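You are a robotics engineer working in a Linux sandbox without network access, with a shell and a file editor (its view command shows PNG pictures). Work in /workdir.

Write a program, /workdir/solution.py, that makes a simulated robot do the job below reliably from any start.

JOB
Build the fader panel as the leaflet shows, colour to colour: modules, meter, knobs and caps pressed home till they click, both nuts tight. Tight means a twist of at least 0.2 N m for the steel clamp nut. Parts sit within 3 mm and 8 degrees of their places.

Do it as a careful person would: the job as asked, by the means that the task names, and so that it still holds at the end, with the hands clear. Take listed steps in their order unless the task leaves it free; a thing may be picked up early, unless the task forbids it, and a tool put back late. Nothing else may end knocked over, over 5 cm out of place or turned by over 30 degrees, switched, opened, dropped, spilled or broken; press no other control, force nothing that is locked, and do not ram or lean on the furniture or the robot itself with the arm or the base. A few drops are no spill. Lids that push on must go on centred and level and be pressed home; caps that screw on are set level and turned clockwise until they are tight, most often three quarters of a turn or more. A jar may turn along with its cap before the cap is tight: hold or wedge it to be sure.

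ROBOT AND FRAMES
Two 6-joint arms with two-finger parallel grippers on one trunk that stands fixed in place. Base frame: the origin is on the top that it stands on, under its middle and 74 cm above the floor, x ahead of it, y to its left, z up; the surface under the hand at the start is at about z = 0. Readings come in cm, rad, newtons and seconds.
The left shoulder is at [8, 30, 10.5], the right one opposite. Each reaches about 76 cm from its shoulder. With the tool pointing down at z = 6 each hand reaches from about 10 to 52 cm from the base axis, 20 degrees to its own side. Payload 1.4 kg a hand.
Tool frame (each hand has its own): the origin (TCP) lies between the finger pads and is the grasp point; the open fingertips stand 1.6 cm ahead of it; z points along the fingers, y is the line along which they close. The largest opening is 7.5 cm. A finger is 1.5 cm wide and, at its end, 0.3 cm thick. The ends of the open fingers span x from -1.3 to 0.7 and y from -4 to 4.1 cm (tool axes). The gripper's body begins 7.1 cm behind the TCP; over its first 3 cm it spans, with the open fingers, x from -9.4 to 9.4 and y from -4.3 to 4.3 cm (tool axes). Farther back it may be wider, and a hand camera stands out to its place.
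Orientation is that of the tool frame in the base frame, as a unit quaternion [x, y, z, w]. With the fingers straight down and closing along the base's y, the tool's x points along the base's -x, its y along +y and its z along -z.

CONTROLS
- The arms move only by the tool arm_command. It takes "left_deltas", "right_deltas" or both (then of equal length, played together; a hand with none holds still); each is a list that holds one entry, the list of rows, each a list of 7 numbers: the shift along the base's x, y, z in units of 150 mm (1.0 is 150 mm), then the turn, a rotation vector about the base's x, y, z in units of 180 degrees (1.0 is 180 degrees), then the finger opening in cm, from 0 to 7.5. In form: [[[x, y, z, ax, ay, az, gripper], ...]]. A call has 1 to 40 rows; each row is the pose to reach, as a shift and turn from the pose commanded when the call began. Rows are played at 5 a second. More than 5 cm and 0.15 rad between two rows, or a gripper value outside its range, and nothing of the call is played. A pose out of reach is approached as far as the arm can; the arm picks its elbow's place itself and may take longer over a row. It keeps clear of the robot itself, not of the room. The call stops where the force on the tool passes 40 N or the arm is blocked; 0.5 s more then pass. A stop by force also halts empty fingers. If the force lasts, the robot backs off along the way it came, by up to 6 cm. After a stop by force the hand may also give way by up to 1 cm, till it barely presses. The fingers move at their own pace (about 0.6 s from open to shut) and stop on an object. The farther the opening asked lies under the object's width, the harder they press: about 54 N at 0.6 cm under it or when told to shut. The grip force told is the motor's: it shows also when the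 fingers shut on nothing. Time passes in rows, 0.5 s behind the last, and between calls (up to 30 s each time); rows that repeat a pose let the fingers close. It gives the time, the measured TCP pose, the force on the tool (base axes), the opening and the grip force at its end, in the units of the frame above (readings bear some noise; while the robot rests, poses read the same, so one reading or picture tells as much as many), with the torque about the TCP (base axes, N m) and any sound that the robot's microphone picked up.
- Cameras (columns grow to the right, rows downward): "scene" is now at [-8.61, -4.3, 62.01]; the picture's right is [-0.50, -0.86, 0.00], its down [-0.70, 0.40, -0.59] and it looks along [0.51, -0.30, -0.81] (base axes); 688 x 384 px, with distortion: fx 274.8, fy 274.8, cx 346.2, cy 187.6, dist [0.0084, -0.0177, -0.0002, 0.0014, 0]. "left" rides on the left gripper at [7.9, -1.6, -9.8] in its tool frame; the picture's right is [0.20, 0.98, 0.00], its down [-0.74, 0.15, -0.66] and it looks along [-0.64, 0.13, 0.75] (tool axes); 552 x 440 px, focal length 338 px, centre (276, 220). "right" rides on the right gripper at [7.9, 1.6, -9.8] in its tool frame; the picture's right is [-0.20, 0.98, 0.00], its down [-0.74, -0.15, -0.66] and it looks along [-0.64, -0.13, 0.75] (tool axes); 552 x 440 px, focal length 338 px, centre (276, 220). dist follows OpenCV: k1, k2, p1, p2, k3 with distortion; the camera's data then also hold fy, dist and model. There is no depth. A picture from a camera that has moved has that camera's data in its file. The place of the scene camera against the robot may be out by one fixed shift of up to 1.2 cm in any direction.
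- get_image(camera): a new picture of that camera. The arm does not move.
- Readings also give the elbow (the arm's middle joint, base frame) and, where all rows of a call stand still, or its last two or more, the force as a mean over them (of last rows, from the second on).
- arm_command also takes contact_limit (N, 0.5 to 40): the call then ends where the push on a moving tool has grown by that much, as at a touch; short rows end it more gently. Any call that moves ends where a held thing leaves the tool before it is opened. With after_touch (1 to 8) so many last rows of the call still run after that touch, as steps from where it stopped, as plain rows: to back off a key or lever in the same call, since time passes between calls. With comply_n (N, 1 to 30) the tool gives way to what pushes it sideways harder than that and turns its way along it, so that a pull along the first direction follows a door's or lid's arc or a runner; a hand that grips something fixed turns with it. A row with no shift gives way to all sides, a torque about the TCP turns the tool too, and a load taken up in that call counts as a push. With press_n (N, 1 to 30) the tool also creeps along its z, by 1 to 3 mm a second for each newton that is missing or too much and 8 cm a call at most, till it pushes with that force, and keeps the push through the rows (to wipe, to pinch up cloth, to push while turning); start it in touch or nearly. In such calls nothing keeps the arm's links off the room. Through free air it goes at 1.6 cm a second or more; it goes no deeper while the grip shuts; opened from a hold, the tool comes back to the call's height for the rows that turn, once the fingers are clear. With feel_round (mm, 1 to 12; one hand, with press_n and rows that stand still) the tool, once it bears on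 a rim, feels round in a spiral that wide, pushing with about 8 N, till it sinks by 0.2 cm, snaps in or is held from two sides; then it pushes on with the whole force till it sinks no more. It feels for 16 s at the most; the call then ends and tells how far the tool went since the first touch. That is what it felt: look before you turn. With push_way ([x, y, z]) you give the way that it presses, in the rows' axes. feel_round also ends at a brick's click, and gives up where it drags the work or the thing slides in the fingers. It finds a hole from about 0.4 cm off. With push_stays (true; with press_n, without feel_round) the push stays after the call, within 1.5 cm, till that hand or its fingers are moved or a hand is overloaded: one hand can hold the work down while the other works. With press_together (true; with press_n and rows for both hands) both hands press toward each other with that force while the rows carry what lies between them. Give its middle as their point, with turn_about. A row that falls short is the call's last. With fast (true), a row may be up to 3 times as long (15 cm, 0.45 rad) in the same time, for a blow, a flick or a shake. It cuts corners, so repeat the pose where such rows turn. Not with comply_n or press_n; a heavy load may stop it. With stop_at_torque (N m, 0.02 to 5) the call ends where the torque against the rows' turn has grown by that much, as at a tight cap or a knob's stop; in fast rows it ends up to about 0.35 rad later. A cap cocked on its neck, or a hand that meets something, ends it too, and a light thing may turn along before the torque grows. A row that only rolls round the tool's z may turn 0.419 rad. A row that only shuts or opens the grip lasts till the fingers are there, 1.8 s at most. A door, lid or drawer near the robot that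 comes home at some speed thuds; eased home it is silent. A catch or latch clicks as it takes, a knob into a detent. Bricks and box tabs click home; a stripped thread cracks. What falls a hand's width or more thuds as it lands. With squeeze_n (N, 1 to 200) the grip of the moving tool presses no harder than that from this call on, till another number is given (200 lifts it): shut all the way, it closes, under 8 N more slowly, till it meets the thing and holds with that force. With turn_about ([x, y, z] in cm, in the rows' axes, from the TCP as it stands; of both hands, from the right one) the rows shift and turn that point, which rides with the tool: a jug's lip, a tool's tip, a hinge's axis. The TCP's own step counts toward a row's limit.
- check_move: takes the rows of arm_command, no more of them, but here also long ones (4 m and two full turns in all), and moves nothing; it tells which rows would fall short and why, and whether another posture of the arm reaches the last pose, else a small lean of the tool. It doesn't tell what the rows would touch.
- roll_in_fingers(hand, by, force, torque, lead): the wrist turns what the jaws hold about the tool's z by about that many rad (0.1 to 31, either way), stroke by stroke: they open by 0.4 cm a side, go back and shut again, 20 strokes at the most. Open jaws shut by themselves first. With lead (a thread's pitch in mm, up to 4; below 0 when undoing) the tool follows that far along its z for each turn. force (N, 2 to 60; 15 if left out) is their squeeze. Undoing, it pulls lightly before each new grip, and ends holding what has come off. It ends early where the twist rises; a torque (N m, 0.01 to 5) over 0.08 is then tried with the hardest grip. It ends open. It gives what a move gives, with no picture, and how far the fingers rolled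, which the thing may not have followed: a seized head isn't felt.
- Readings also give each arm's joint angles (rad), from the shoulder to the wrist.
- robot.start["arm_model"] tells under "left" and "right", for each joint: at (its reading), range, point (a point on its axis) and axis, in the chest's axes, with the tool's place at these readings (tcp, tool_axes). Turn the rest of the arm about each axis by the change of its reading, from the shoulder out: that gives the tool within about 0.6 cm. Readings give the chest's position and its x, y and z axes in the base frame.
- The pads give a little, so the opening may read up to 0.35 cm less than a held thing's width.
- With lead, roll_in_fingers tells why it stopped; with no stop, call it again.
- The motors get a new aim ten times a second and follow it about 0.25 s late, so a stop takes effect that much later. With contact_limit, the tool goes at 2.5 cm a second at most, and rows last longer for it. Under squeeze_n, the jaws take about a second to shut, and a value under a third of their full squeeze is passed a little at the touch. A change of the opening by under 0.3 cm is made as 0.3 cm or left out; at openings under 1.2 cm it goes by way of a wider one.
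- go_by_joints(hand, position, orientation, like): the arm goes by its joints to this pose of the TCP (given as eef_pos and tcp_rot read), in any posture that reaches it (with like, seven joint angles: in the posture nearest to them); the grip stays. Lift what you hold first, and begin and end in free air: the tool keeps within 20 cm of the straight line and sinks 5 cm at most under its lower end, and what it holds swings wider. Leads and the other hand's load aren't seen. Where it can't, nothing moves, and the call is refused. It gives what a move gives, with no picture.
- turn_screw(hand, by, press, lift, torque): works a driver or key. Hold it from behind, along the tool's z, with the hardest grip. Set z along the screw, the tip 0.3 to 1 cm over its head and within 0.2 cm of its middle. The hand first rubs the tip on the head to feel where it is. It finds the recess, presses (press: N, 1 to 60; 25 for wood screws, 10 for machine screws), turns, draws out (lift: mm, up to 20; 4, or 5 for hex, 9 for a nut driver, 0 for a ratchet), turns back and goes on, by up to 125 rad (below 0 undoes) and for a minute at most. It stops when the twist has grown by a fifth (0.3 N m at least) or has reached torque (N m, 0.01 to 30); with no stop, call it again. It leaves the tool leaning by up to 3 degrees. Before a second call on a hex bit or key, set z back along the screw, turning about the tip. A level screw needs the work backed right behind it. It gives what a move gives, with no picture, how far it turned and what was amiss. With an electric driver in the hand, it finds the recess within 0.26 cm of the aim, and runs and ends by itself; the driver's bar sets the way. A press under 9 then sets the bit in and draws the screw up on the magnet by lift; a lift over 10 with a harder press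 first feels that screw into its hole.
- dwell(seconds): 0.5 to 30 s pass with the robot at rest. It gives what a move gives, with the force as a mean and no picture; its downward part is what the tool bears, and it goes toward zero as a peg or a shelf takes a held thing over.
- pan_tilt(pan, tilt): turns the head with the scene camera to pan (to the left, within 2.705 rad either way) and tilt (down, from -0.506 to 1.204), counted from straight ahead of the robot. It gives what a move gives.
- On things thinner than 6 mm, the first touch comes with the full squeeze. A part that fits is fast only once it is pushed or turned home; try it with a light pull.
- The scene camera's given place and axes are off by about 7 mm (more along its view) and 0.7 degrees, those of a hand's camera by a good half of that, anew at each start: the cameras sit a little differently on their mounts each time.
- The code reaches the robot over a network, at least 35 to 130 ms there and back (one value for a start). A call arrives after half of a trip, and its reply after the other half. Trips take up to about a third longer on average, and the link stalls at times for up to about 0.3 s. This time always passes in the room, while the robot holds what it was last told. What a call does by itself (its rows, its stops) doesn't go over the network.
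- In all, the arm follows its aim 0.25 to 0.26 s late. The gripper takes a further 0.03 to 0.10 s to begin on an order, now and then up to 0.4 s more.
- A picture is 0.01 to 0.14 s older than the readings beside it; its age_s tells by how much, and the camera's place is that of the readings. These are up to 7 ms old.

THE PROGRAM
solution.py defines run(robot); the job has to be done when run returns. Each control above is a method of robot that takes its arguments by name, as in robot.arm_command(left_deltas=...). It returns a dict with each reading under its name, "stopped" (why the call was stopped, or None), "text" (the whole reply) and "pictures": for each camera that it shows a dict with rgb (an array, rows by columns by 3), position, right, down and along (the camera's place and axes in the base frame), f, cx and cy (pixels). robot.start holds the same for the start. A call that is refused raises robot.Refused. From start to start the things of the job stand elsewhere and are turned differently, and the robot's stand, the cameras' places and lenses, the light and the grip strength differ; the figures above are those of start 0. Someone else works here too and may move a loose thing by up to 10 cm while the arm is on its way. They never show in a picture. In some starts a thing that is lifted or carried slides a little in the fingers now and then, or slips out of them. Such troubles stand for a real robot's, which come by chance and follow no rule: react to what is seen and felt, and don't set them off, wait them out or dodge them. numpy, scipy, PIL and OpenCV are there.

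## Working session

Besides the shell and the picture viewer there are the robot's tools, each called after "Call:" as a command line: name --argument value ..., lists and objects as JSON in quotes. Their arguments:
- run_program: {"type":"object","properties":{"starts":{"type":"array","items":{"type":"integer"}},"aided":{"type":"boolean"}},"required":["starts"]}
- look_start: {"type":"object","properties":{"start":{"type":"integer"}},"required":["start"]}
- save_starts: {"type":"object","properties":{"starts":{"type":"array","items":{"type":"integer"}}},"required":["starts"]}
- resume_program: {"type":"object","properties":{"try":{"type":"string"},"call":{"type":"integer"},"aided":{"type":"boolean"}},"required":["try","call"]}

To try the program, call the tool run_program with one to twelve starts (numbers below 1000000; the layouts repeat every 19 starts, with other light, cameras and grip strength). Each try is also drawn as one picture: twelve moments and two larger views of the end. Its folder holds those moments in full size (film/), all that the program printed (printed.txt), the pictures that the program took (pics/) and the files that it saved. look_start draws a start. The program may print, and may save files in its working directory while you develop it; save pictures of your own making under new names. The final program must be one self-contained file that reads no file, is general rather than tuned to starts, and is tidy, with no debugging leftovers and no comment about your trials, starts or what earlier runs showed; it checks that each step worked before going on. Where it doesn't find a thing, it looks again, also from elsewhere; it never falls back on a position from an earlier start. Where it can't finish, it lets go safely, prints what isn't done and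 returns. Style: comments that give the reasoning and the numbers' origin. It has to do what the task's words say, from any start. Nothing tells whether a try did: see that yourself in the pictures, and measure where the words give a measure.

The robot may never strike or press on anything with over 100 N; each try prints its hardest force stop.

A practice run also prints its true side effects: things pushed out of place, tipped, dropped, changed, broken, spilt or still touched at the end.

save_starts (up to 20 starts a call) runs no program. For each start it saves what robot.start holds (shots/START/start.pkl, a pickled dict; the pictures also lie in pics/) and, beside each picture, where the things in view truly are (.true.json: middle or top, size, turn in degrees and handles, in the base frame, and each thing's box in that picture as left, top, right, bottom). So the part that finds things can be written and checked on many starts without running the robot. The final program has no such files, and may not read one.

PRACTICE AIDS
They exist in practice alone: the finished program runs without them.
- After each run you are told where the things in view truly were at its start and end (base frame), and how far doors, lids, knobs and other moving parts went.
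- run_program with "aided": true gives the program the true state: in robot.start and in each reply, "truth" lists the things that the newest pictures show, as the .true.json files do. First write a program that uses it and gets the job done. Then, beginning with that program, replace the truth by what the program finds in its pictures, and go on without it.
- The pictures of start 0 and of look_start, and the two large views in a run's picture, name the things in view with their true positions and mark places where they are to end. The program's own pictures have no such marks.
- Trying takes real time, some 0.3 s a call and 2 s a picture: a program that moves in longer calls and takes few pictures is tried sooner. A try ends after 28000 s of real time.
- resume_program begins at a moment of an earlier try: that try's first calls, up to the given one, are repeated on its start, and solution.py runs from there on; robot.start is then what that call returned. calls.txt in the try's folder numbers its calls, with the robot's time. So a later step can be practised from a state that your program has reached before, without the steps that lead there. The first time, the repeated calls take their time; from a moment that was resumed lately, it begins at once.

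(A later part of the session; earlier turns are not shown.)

```bash
cd /workdir; ls; ls src dev; wc -l src/*
```

```text
built.py
dev
pics
runs
shots
solution.py
src
start0
view
dev:
__pycache__
armdata.pkl
armfit.py
armfit2.py
ba0.py
ba_b.py
ba_c.py
ba_f.py
ba_m.py
ba_n.py
ba_p.py
ba_s.py
base.py
build.py
console.pkl
crops.py
data.py
drive.py
ed.py
exp.py
fkres.py
kin.py
kin2.py
m1.py
mont.py
nut_truth.pkl
nutdata.py
probe.py
resume.txt
scene.pkl
show.py
src_029
src_034
src_037
src_042
step.py
step2.py
stop.txt
stub.py
sum.py
survey_exp.py
t_bar.py
t_console.py
t_cramp.py
t_crop.py
t_guard.py
t_guard2.py
t_guard3.py
t_guard4.py
t_guard5.py
t_guard6.py
t_guard7.py
t_hold.py
t_id.py
t_leaf.py
t_leaf2.py
t_m.py
t_moves.py
t_n1.py
t_n2.py
t_notice.py
t_nut.py
t_nut2.py
t_nut3.py
t_nut4.py
t_nut5.py
t_plan.py
t_see.py
t_short.py
t_short2.py
t_short3.py
t_short4.py
t_short5.py
t_short6.py
t_short7.py
t_still.py
t_stuck.py
t_stuck2.py
t_wide.py
tools.py
top.py
tri.py
tri2.py
v.py
vb.py
x.py
x1.py
x2.py
x3.py
x4.py
x5.py
x_guard.py
x_j4.py
x_nut.py
x_ring.py
zoom.py
zoomt.py

src:
HEAD.txt
__pycache__
a_geometry.py
b_vision.py
c_models.py
d_arm.py
e_space.py
f_find.py
g_grasp.py
h_look.py
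i_hands.py
j_job.py
     11 src/HEAD.txt
      0 src/__pycache__
    108 src/a_geometry.py
    386 src/b_vision.py
    235 src/c_models.py
    389 src/d_arm.py
    198 src/e_space.py
    472 src/f_find.py
    270 src/g_grasp.py
    403 src/h_look.py
    129 src/i_hands.py
    356 src/j_job.py
   2957 total
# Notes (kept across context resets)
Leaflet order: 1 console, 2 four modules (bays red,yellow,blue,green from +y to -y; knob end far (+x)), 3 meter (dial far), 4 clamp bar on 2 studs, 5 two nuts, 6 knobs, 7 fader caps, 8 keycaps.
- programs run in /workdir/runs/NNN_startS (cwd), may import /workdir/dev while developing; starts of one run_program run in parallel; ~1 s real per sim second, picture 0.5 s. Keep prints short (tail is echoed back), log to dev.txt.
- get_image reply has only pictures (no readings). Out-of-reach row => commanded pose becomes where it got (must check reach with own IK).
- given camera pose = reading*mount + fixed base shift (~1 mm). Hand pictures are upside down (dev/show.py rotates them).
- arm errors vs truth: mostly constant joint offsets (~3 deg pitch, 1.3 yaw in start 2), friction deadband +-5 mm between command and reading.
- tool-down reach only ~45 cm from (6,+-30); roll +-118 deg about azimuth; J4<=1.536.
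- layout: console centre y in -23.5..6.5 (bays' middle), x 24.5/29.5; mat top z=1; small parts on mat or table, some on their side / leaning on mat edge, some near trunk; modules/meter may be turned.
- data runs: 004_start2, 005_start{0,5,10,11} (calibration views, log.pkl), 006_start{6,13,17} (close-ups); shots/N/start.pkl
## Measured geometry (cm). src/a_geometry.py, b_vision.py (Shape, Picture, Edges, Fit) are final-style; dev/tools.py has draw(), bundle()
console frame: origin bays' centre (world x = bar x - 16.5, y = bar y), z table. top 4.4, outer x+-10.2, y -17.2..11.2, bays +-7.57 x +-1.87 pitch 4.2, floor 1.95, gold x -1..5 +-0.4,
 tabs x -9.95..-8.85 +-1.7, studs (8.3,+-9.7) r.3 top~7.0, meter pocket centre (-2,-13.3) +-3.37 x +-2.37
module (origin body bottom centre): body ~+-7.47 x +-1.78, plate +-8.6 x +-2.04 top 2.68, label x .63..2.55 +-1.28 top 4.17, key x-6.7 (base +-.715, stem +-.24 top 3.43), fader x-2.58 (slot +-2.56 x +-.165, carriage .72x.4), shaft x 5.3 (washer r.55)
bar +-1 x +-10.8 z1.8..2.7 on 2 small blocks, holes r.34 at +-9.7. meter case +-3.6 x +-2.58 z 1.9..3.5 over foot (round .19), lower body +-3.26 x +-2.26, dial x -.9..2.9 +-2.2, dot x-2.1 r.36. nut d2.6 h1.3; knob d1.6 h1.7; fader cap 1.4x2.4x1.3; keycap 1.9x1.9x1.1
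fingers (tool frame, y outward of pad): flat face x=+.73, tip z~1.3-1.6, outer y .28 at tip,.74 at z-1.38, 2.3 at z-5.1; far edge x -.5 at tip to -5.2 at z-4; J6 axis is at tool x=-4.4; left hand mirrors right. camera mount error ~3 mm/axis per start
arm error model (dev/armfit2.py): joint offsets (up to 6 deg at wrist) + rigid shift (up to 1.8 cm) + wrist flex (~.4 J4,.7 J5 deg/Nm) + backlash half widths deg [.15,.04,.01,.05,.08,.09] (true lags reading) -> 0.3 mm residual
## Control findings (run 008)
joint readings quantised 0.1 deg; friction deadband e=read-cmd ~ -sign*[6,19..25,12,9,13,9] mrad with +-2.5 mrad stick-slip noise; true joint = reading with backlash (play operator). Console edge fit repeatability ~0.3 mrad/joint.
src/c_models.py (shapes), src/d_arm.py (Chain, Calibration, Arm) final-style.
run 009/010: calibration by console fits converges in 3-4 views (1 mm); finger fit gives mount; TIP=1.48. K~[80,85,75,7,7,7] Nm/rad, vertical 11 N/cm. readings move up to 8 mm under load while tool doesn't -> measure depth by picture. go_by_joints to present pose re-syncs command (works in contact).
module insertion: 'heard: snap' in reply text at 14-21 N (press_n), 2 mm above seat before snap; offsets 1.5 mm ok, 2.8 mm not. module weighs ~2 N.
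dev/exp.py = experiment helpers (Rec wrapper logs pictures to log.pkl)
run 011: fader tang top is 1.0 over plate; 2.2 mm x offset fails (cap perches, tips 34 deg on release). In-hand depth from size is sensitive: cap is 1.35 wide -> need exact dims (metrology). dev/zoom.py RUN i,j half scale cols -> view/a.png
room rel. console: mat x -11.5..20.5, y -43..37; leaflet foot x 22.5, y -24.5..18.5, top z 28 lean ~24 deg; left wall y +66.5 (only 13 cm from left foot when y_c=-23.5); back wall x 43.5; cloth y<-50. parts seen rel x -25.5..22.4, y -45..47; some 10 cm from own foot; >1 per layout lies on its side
left arm: J1,J6 sign -1 (heading=-q1); right arm +1: use chain.sign
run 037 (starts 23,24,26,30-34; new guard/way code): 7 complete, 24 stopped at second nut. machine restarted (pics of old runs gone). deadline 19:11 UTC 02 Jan
037 analysis: start24 = dropped nut probably upside down, taken as upright, slid to the bar, 'lost'. J4 falls short at stretched poses when FOOT shift points outward (true joints = readings + offsets + J^+ shift; true J4 hits 1.57; runs 038/039). guard also has the OTHER arm's foot. lying fader 10 cm from foot needs yaw-skewed picks
run 040 (resume 037_start24 452; pics of upside-down nut, dev/t_nut*.py): collar clearly visible. leaflet stands 4.3 cm further -y in layout 5 -> measure it. dev/ed.py = sub/between helpers; dev/src_037 = sources before these fixes
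after 040: nut model two-sided + tell_way_up + slide check; find_leaflet; guard has other foot/arm; Chain.overbend; last-resort picks (aside .7, skews)
run 041: upside-down nut flipped OK in two regrasps, but on-side nut had doubt ~0.4 (forgotten again and again)
after 041: lying nut allowed doubt .65; stale leads dropped. dev/src_042 = sources of batch 042
run 042 (35,36,37,19,21,27,43,42): 6 complete; 35 (yellow knob at 47.9,10.2 by leaflet), 19 (nut) stopped
042 analysis: (a) phantom yellow knob at y=-84 preferred forever -> bound things to bench, forget unconfirmed; (b) leaning / on-rim nuts badly recognised (L0, L16 start with a leaning nut) ; (c) dropped module rolled 45 deg not found; (d) set_down None when fingertips stick out below part. dev/t_crop.py RUN x,y,z a bwc: src/__pycache__: Is a directory
```

```bash
cd /workdir; cat src/HEAD.txt src/a_geometry.py src/b_vision.py
```

```text
"""Builds the fader panel: four modules, the meter, the clamp bar with its two nuts, knobs and caps.

The arms' readings are off by up to a centimetre and the parts fit to half a millimetre, so
the work goes by the hand cameras. Edge models of the console and the parts are fitted to
their pictures. Sightings of the console calibrate each arm; over the console, one picture
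shows both the held part and its place, which takes the arm's errors out of the aim.

Each part is looked at from close by, taken, aimed, dipped to see whether it enters, pressed
until it clicks, and looked at once more after the fingers have left. A part that lies on its
side or beyond the right arm's reach is first laid down better.
"""
import contextlib
import functools
import itertools
import time  # DEV

import cv2
import numpy as np
from scipy.spatial import ConvexHull
from scipy.spatial.transform import Rotation

# ---------------------------------------------------------------------------
# Poses are 4 x 4 matrices; lengths are in cm, angles in rad.
# ---------------------------------------------------------------------------

DEG = np.pi / 180
EX, EY, EZ = np.eye(3)


def unit(v):
    v = np.asarray(v, float)
    return v / np.maximum(np.linalg.norm(v, axis=-1, keepdims=True), 1e-12)


def rotation(vector):
    """The matrix of a rotation vector, or of each of many."""
    vector = np.asarray(vector, float)
    return cv2.Rodrigues(vector.reshape(3, 1))[0] if vector.ndim == 1 else Rotation.from_rotvec(vector).as_matrix()


def rotation_vector(R):
    return Rotation.from_matrix(R).as_rotvec()


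def pose(position=(0, 0, 0), R=np.eye(3)):
    """One pose, or an array of them."""
    T = np.zeros(np.broadcast_shapes(np.shape(position)[:-1], R.shape[:-2]) + (4, 4))
    T[..., :3, :3], T[..., :3, 3], T[..., 3, 3] = R, position, 1
    return T


def flat_pose(x, y, z, yaw=0.0):
    return pose((x, y, z), rotation(yaw * EZ))


def turn(vector):
    return pose(R=rotation(vector))


def inverse(T):
    return pose(-T[:3, :3].T @ T[:3, 3], T[:3, :3].T)


def apply(T, points):
    return np.asarray(points, float) @ T[:3, :3].T + T[:3, 3]


def shifted(T, by):
    """T moved by a vector of the outer frame."""
    return pose(by) @ T


def small_pose(six):
    """The pose of a shift and a rotation vector."""
    return pose(six[:3], rotation(six[3:]))


def six_of(T):
    return np.r_[T[:3, 3], rotation_vector(T[:3, :3])]


def gap(A, B):
    """Shift and turn, in the outer frame's axes, that bring pose A to pose B."""
    return np.r_[B[:3, 3] - A[:3, 3], rotation_vector(B[:3, :3] @ A[:3, :3].T)]


def nudged(T, six):
    """The converse of gap()."""
    return pose(T[:3, 3] + six[:3], rotation(six[3:]) @ T[:3, :3])


def yaw_of(T):
    return np.arctan2(T[1, 0] - T[0, 1], T[0, 0] + T[1, 1])


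def wrap(angle):
    return (angle + np.pi) % (2 * np.pi) - np.pi


def angle_between(a, b):
    return np.arccos(np.clip(unit(a) @ unit(b), -1, 1))


def adjoint(T):
    """Carries small motions (shift, turn) from the axes of T into the outer frame."""
    A = np.zeros((6, 6))
    A[:3, :3] = A[3:, 3:] = T[:3, :3]
    A[:3, 3:] = np.cross(T[:3, 3], T[:3, :3].T).T
    return A


def spread(frame, shift, twist):
    """Covariance of a pose that is uncertain along and about the axes of frame."""
    S = adjoint(frame) * np.r_[np.broadcast_to(shift, 3), np.broadcast_to(twist, 3)]
    return S @ S.T


def carried(T, covariance):
    return adjoint(T) @ covariance @ adjoint(T).T
from a_geometry import *

# ---------------------------------------------------------------------------
# Edge models, and fitting them to a picture.
# ---------------------------------------------------------------------------

# Across an edge, towards a face of such a colour, this mix of R, G and B grows.
# The mix for blue is nought for the duller blue of the mat.
KEYS = {None: (0, 0, 0), "light": (1, 1, 1), "dark": (-1, -1, -1),
        "red": (1, -0.6, -0.4), "yellow": (0.6, 0.4, -1), "green": (-0.6, 1, -0.4),
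        "blue": (-0.2, -1, 0.9)}


class Solid:
    """A convex body, which hides what is behind it and is in the fingers' way."""

    def __init__(self, corners, planes=None):
        self.corners = np.asarray(corners, float)
        if planes is None:
            planes = np.unique(ConvexHull(self.corners).equations.round(5), axis=0)
        self.planes = planes

    def moved(self, T):
        return Solid(apply(T, self.corners), self.planes @ inverse(T))

    def clearance(self, points):
        """A lower bound of the points' distance from the body; below 0 inside it."""
        return (points @ self.planes[:, :3].T + self.planes[:, 3]).max(axis=-1)


def box_solid(low, high):
    planes = np.c_[np.r_[np.eye(3), -np.eye(3)], np.r_[-np.asarray(high, float), low]]
    return Solid(list(itertools.product(*zip(low, high))), planes)


class Shape:
    """Points along the edges of a rigid thing, its solids, and its paint: (corners, colour).

    Each point has its edge's direction, the normals of the two faces that meet
    there, a radius (a rounded edge is seen that far out from the point), the way
    into the first face, and colour keys for when the edge is an outline or a crease.
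    With a side, it counts only for a camera on that side of it.
    """

    FIELDS = ("point", "along", "face1", "face2", "inward", "radius", "outline_key",
              "crease_key", "weight", "side")
    VECTORS = ("along", "face1", "face2", "inward", "side")

    def __init__(self, step=0.4):
        self.step = step
        self.solids, self.paint = [], []
        for name in self.FIELDS:
            setattr(self, name, np.zeros(0 if name in ("radius", "weight") else (0, 3)))

    def add(self, point, along, face1, face2, inward, radius=0.0, outline=None, crease=None,
            weight=1.0, side=0.0):
        n = len(point)
        # The points of one edge share their errors, so a long edge counts less per point.
        values = (point, along, face1, face2, inward, radius, KEYS[outline], KEYS[crease],
                  weight / np.sqrt(n), side)
        for name, value in zip(self.FIELDS, values):
            old = getattr(self, name)
            setattr(self, name, np.concatenate([old, np.broadcast_to(value, (n,) + old.shape[1:])]))

    def line(self, a, b, face1, face2, inward=None, **style):
        a, b = np.asarray(a, float), np.asarray(b, float)
        n = max(2, int(np.linalg.norm(b - a) / self.step + 0.437))
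        share = (np.arange(n) + 1.0) / (n + 1)
        inward = -np.asarray(face2, float) if inward is None else inward
        self.add(a + share[:, None] * (b - a), unit(b - a), face1, face2, inward, **style)

    def rectangle(self, x0, x1, y0, y1, z):
        """The sides of a level rectangle, each with its outward normal."""
        return [((x0, y0, z), (x0, y1, z), -EX), ((x1, y0, z), (x1, y1, z), EX),
                ((x0, y0, z), (x1, y0, z), -EY), ((x0, y1, z), (x1, y1, z), EY)]

    def box(self, x0, x1, y0, y1, z0, z1, colour=None, crease=None, round_by=0.0, edges="tsb",
            weight=1.0):
        """A block; edges tells which count: top, sides (the upright ones), bottom."""
        self.solids.append(box_solid((x0, y0, z0), (x1, y1, z1)))
        self.paint.append((self.solids[-1].corners, colour))
        r = round_by
        x0, x1, y0, y1 = x0 + r, x1 - r, y0 + r, y1 - r
        style = dict(radius=r, outline=colour, weight=weight)
        for letter, z, up in (("t", z1 - r, EZ), ("b", z0 + r, -EZ)):
            if letter in edges:
                for a, b, out in self.rectangle(x0, x1, y0, y1, z):
                    self.line(a, b, up, out, crease=crease if letter == "t" else None, **style)
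        if "s" in edges:
            for (x, nx), (y, ny) in itertools.product(((x0, -EX), (x1, EX)), ((y0, -EY), (y1, EY))):
                self.line((x, y, z0 + r), (x, y, z1 - r), nx, ny, **style)

    def patch(self, x0, x1, y0, y1, z, colour, up=EZ, weight=1.0):
        """A rectangle printed on a level face."""
        self.paint.append((np.array(list(itertools.product((x0, x1), (y0, y1), (z,)))), colour))
        for a, b, out in self.rectangle(x0, x1, y0, y1, z):
            self.line(a, b, up, up, inward=-out, crease=colour, weight=weight)

    def pocket(self, x0, x1, y0, y1, z):
        """The rim of a recess, whose walls are darker than the face round it."""
        for a, b, out in self.rectangle(x0, x1, y0, y1, z):
            self.line(a, b, EZ, -out, outline="light", crease="light")

    def round_points(self, x, y, z, radius):
        n = max(12, 4 * int(2 * np.pi * radius / self.step / 4 + 0.437))
        angle = np.arange(n) * 2 * np.pi / n
        out = np.c_[np.cos(angle), np.sin(angle), np.zeros(n)]
        return (x, y, z) + radius * out, np.cross(EZ, out), out

    def ring(self, x, y, z, radius, up=EZ, weight=1.0, **style):
        """The rim of a round end."""
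        point, along, out = self.round_points(x, y, z, radius)
        self.add(point, along, up, out, -out, weight=2 * weight, **style)

    def disc(self, x, y, z, radius, colour, up=EZ, weight=1.0):
        """A round mark or hole on a level face."""
        point, along, out = self.round_points(x, y, z, radius)
        self.add(point, along, up, up, -out, crease=colour, weight=2 * weight)

    def shaft(self, x, y, z0, z1, radius, colour=None, weight=1.0):
        """The side of a cylinder, which is seen as two outlines."""
        for side in (1, -1):
            self.line((x, y, z0), (x, y, z1), np.zeros(3), np.zeros(3), radius=side * radius,
                      outline=colour, weight=weight)
        angle = np.arange(12) * np.pi / 6
        self.solids.append(Solid([(x + radius * np.cos(a), y + radius * np.sin(a), z)
                                  for a in angle for z in (z0, z1)]))
        self.paint.append((self.solids[-1].corners, colour))

    def moved(self, T):
        out = Shape(self.step)
        for name in self.FIELDS:
            value = getattr(self, name)
            setattr(out, name, value @ T[:3, :3].T if name in self.VECTORS else value)
        out.point = apply(T, self.point)
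        out.solids = [solid.moved(T) for solid in self.solids]
        out.paint = [(apply(T, corners), colour) for corners, colour in self.paint]
        return out

    @classmethod
    def joined(cls, shapes):
        out = cls()
        for name in cls.FIELDS:
            setattr(out, name, np.concatenate([getattr(s, name) for s in shapes]))
        out.solids = [solid for s in shapes for solid in s.solids]
        out.paint = [coat for s in shapes for coat in s.paint]
        return out


def hidden(points, solids, grow):
    """Which points (camera frame) lie behind one of the solids, each grown by grow."""
    if not solids or not len(points):
        return np.zeros(len(points), bool)
    planes = np.concatenate([s.planes for s in solids]).astype(np.float32)
    first = np.cumsum([0] + [len(s.planes) for s in solids[:-1]])
    rate = planes[:, :3] @ points.T.astype(np.float32)
    rate[np.abs(rate) < 1e-6] = 1e-6
    share = (grow - planes[:, 3:]) / rate
    enter = np.maximum.reduceat(np.where(rate < 0, share, 0), first)
    leave = np.minimum.reduceat(np.where(rate > 0, share, 1), first)
    return (enter < leave).any(axis=0)


class Picture:
    """An image with its lens. blockers are solids in the camera's frame, such as the fingers."""

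    def __init__(self, data, name="scene"):
        self.name, self.rgb = name, np.asarray(data["rgb"], np.uint8)
        self.height, self.width = self.rgb.shape[:2]
        self.focal = np.array([data["f"], data.get("fy", data["f"])], float)
        self.centre = np.array([data["cx"], data["cy"]]) - 0.5
        self.dist = np.asarray(data["dist"], float) if "dist" in data else None
        axes = np.c_[data["right"], data["down"], data["along"]]
        self.given = pose(data["position"], Rotation.from_matrix(axes).as_matrix())
        self.camera = self.given
        self.blockers = []
        grey = self.soft.mean(axis=2)
        self.grain = max(0.15, 1.5 * float(np.median(np.abs(np.diff(grey, axis=1)))))

    @property
    @functools.lru_cache(maxsize=3)
    def soft(self):
        return cv2.GaussianBlur(self.rgb.astype(np.float32), (0, 0), 0.7)

    @property
    @functools.lru_cache(maxsize=1)
    def edge_field(self):
        """Strength and direction of the edges, as the cosine and sine of twice their normal's angle."""
        dx, dy = (cv2.Sobel(self.soft, cv2.CV_32F, *order, scale=0.25) for order in ((1, 0), (0, 1)))
        xx, xy, yy = (dx * dx).sum(2), (dx * dy).sum(2), (dy * dy).sum(2)
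        clear = 4 * (2.5 * self.grain + 0.025 * self.soft.mean(axis=2)) ** 2
        return cv2.GaussianBlur(np.dstack([xx - yy, 2 * xy]) / (xx + yy + clear)[..., None], (0, 0), 1.3)

    def project(self, points):
        xy = points[..., :2] / np.maximum(points[..., 2:], 0.5)
        if self.dist is not None:
            k1, k2, p1, p2, k3 = self.dist
            x, y = xy[..., 0], xy[..., 1]
            r2 = np.minimum(x * x + y * y, 3.0)
            bulge = 1 + r2 * (k1 + r2 * (k2 + r2 * k3))
            xy = np.stack([x * bulge + 2 * p1 * x * y + p2 * (r2 + 2 * x * x),
                           y * bulge + p1 * (r2 + 2 * y * y) + 2 * p2 * x * y], axis=-1)
        return xy * self.focal + self.centre

    def pixel(self, points):
        """Where points of the base frame appear."""
        return self.project(apply(inverse(self.camera), points))

    def on_level(self, pixel, z):
        """The points at height z (base frame) that pixels show."""
        xy = (np.asarray(pixel, float) - self.centre) / self.focal
        if self.dist is not None:
            xy = cv2.undistortPoints(xy.reshape(-1, 1, 2), np.eye(3), self.dist).reshape(xy.shape)
        ray = xy @ self.camera[:3, :2].T + self.camera[:3, 2]
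        return self.camera[:3, 3] + ray * (np.asarray(z)[..., None] - self.camera[2, 3]) / np.minimum(ray[..., 2:], -1e-3)

    def inside(self, uv, border=3):
        return ((uv >= border) & (uv <= (self.width - 1 - border, self.height - 1 - border))).all(-1)

    def shows(self, points, solids=(), grow=0.1):
        """Which points (base frame) are in view, hidden neither by blockers nor by these solids."""
        back = inverse(self.camera)
        local = apply(back, points)
        seen = (local[:, 2] > 2) & self.inside(self.project(local))
        seen[seen] = ~hidden(local[seen], self.blockers + [s.moved(back) for s in solids], grow)
        return seen

    def sample(self, uv, image=None):
        """Colours, or the values of another image, at an array (n, m, 2) of places."""
        image = self.soft if image is None else image
        return cv2.remap(image, uv.astype(np.float32), None, cv2.INTER_LINEAR,
                         borderMode=cv2.BORDER_REPLICATE)


class Edges:
    """The edge points of a shape that a picture shows when the shape is at T (camera frame)."""

    def __init__(self, picture, shape, T, blockers=(), anywhere=False):
        R = T[:3, :3].T
        point, along = apply(T, shape.point), shape.along @ R
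        face1, face2, inward = shape.face1 @ R, shape.face2 @ R, shape.inward @ R
        sight = unit(point)
        seen1, seen2 = -(face1 * sight).sum(1), -(face2 * sight).sum(1)
        across = unit(np.cross(along, sight))
        curved = ~shape.face1.any(axis=1)
        outline = curved | (seen1 * seen2 < 0)
        away = np.where(curved, np.sign(shape.radius), np.sign(((face1 + face2) * across).sum(1)))
        point = point + across * (away * np.abs(shape.radius) * outline)[:, None]
        inward = np.where(outline[:, None], -across * away[:, None], inward)
        # A face seen edge-on brings two edges too close together to tell apart.
        keep = curved | (np.maximum(seen1, seen2) > 0.15)
        keep &= outline | ((shape.radius == 0) & (np.minimum(seen1, seen2) > 0.12))
        keep &= (point[:, 2] > 2) & (np.abs((along * sight).sum(1)) < 0.97)
        keep &= (shape.side @ R * sight).sum(1) <= 0
        if not anywhere:
            keep &= picture.inside(picture.project(point))
        index = np.flatnonzero(keep)
        near = point[index] - 0.05 * sight[index]
        covered = hidden(near, [s.moved(T) for s in shape.solids], -0.02)
        covered |= hidden(near - 0.25 * sight[index], list(blockers), 0.08)
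        covered |= hidden(point[index], picture.blockers, 0.09)
        self.index = index = index[~covered]
        self.point, self.weight, self.outline = point[index], shape.weight[index], outline[index]
        self.uv = picture.project(self.point)
        self.tangent = unit(picture.project(self.point + 0.01 * along[index]) - self.uv)
        normal = self.tangent[:, ::-1] * (1, -1)
        into = picture.project(self.point + 0.01 * inward[index]) - self.uv
        self.normal = normal * np.where((normal * into).sum(1) < 0, -1, 1)[:, None]
        self.key = unit(np.where(self.outline[:, None], shape.outline_key[index],
                                 shape.crease_key[index]))
        # How far each point moves across its edge, in pixels, for a small motion of the shape.
        depth = self.point[:, 2:]
        scaled = self.normal * picture.focal
        pull = np.c_[scaled, -(scaled * self.point[:, :2] / depth).sum(1)] / depth
        self.motion = np.c_[pull, np.cross(self.point, pull)]

    def __len__(self):
        return len(self.index)

    def profiles(self, picture, reach):
        """Edge strength (0 to 1) and raw contrast at half-pixel steps across each edge."""
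        steps = np.arange(-2 * reach - 1, 2 * reach + 2) * 0.5
        places = self.uv[:, None] + steps[None, :, None] * self.normal[:, None]
        colour = sum(picture.sample(places + k * self.tangent[:, None]) for k in (-1.5, 0, 1.5)) / 3
        change = colour[:, 2:] - colour[:, :-2]
        contrast = np.linalg.norm(change, axis=2)
        keyed = np.einsum("nsc,nc->ns", change, self.key)
        contrast[(keyed < 0.1 * contrast) & self.key.any(axis=1)[:, None]] = 0
        contrast[~picture.inside(places[:, 1:-1], 1)] = 0
        # What counts as a clear edge scales with the grain and with the brightness there.
        clear = 2.5 * picture.grain + 0.025 * colour[:, 1:-1].mean(axis=2)
        return steps[1:-1], contrast ** 2 / (contrast ** 2 + 2 * clear ** 2), contrast

    def match(self, picture, doubt):
        """Offset of the likeliest edge from each point, and its strength."""
        doubt = np.broadcast_to(doubt, len(self))
        steps, strength, contrast = self.profiles(picture, int(min(12, 2 + 2.5 * doubt.max())))
        peak = np.zeros_like(contrast, bool)
        peak[:, 1:-1] = (contrast[:, 1:-1] > contrast[:, :-2]) & (contrast[:, 1:-1] >= contrast[:, 2:])
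        merit = peak * strength * contrast ** 0.5 * np.exp(-0.5 * (steps / doubt[:, None]) ** 2)
        best = np.clip(merit.argmax(axis=1), 1, len(steps) - 2)
        row = np.arange(len(self))
        a, b, c = (contrast[row, best + k] for k in (-1, 0, 1))
        offset = steps[best] + np.clip(0.25 * (c - a) / np.maximum(2 * b - a - c, 1e-6), -0.25, 0.25)
        return offset, strength[row, best] * peak[row, best]


def root(covariance):
    values, vectors = np.linalg.eigh(covariance)
    return vectors * np.sqrt(np.maximum(values, 1e-14))


class Fit:
    """A shape's pose T in the camera's frame, from its edges and a prior (T0, covariance).

    support is the share of the visible edge points that found an edge where the fit
    puts them, count their number; information tells what the picture alone fixes.
    """

    NOISE = 0.35  # px: error of one whole edge

    def __init__(self, picture, shape, T0, covariance, blockers=(), start=None, search=True):
        self.T, self.covariance = T0 if start is None else start, covariance
        self.support, self.count, self.information = 0.0, 0, np.zeros((6, 6))
        S = root(covariance)
        z = np.zeros(6) if start is None else np.linalg.solve(S, six_of(start @ inverse(T0)))
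        doubts = (1.5, 1.0, 0.8, 0.8) if search else (2.5, 1.5, 1.0, 0.8, 0.8)
        for round_ in range(2 * search + len(doubts)):
            edges = Edges(picture, shape, self.T, blockers)
            if len(edges) < 6:
                return
            J = edges.motion @ S
            if round_ < 2 * search:
                step = self.search(picture, edges, J, z, 1.0 if round_ == 0 else 0.4)
            else:
                doubt = doubts[round_ - 2 * search]
                offset, strength = edges.match(picture, doubt)
                step = np.zeros(6)
                for _ in range(4):
                    miss = (offset - J @ step) / (0.7 * doubt)
                    w = edges.weight * strength / (1 + miss ** 2) ** 2 / self.NOISE ** 2
                    H = J.T @ (w[:, None] * J) + np.eye(6)
                    step = np.linalg.solve(H, J.T @ (w * offset) - z)
            z = z + step
            self.T = small_pose(S @ step) @ self.T
        self.covariance = S @ np.linalg.solve(H, S.T)
        self.information = edges.motion.T @ (w[:, None] * edges.motion)
        self.strain = float(np.linalg.norm(z))
        self.edges, self.found = edges, strength * (np.abs(offset - J @ step) < 1.0)
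        self.count = len(edges)
        self.support = float(np.average(self.found, weights=edges.weight))

    @staticmethod
    def search(picture, edges, J, z, width):
        """The step that puts most points on edges: a random search that narrows down."""
        pick = np.unique(np.linspace(0, len(edges) - 1, 400).astype(int))
        size = width * np.linalg.norm(J, axis=1)
        reach = int(np.clip(3 * np.percentile(size, 80) + 2, 3, 45))
        strength = edges.profiles(picture, reach)[1][pick]
        J, weight, row = J[pick], edges.weight[pick] * len(edges) / len(pick), np.arange(len(pick))
        random = np.random.default_rng(0)
        best, steps = np.zeros((1, 6)), random.normal(size=(1500, 6)) * width
        # Directions in which the points move much are narrowed first.
        gain, axes = np.linalg.eigh(J.T @ J / len(J))
        for blur in np.geomspace(max(0.8, reach / 7), 0.6, 5):
            table = cv2.GaussianBlur(strength, (2 * int(5 * blur) + 1, 1), 2 * blur, sigmaY=0.1,
                                     borderType=cv2.BORDER_CONSTANT) * np.sqrt(max(1, blur))
            steps = np.r_[best, steps]
            at = np.clip(np.rint(2 * (steps @ J.T + reach)).astype(int), 0, 4 * reach)
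            score = table[row, at] @ weight - 0.25 * ((steps + z) ** 2).sum(1)
            best = steps[np.argsort(-score)[:12]]
            jitter = np.minimum(0.5 * width, 0.6 * blur / np.sqrt(gain + 1e-9))
            steps = np.repeat(best, 50, axis=0) + (random.normal(size=(600, 6)) * jitter) @ axes.T
        return best[0]


def best_fit(picture, shape, T0, covariance, blockers=(), tries=6, enough=0.7):
    """Fit() from several starts, for a prior so wide that it may lock on the wrong edges."""
    random, S = np.random.default_rng(1), root(covariance)
    best = Fit(picture, shape, T0, covariance, blockers)
    for _ in range(tries - 1):
        if best.support >= enough:
            break
        fit = Fit(picture, shape, T0, covariance, blockers, start=small_pose(S @ random.normal(size=6)) @ T0)
        best = max(best, fit, key=lambda f: f.support * min(f.count, 60))
    return best
```

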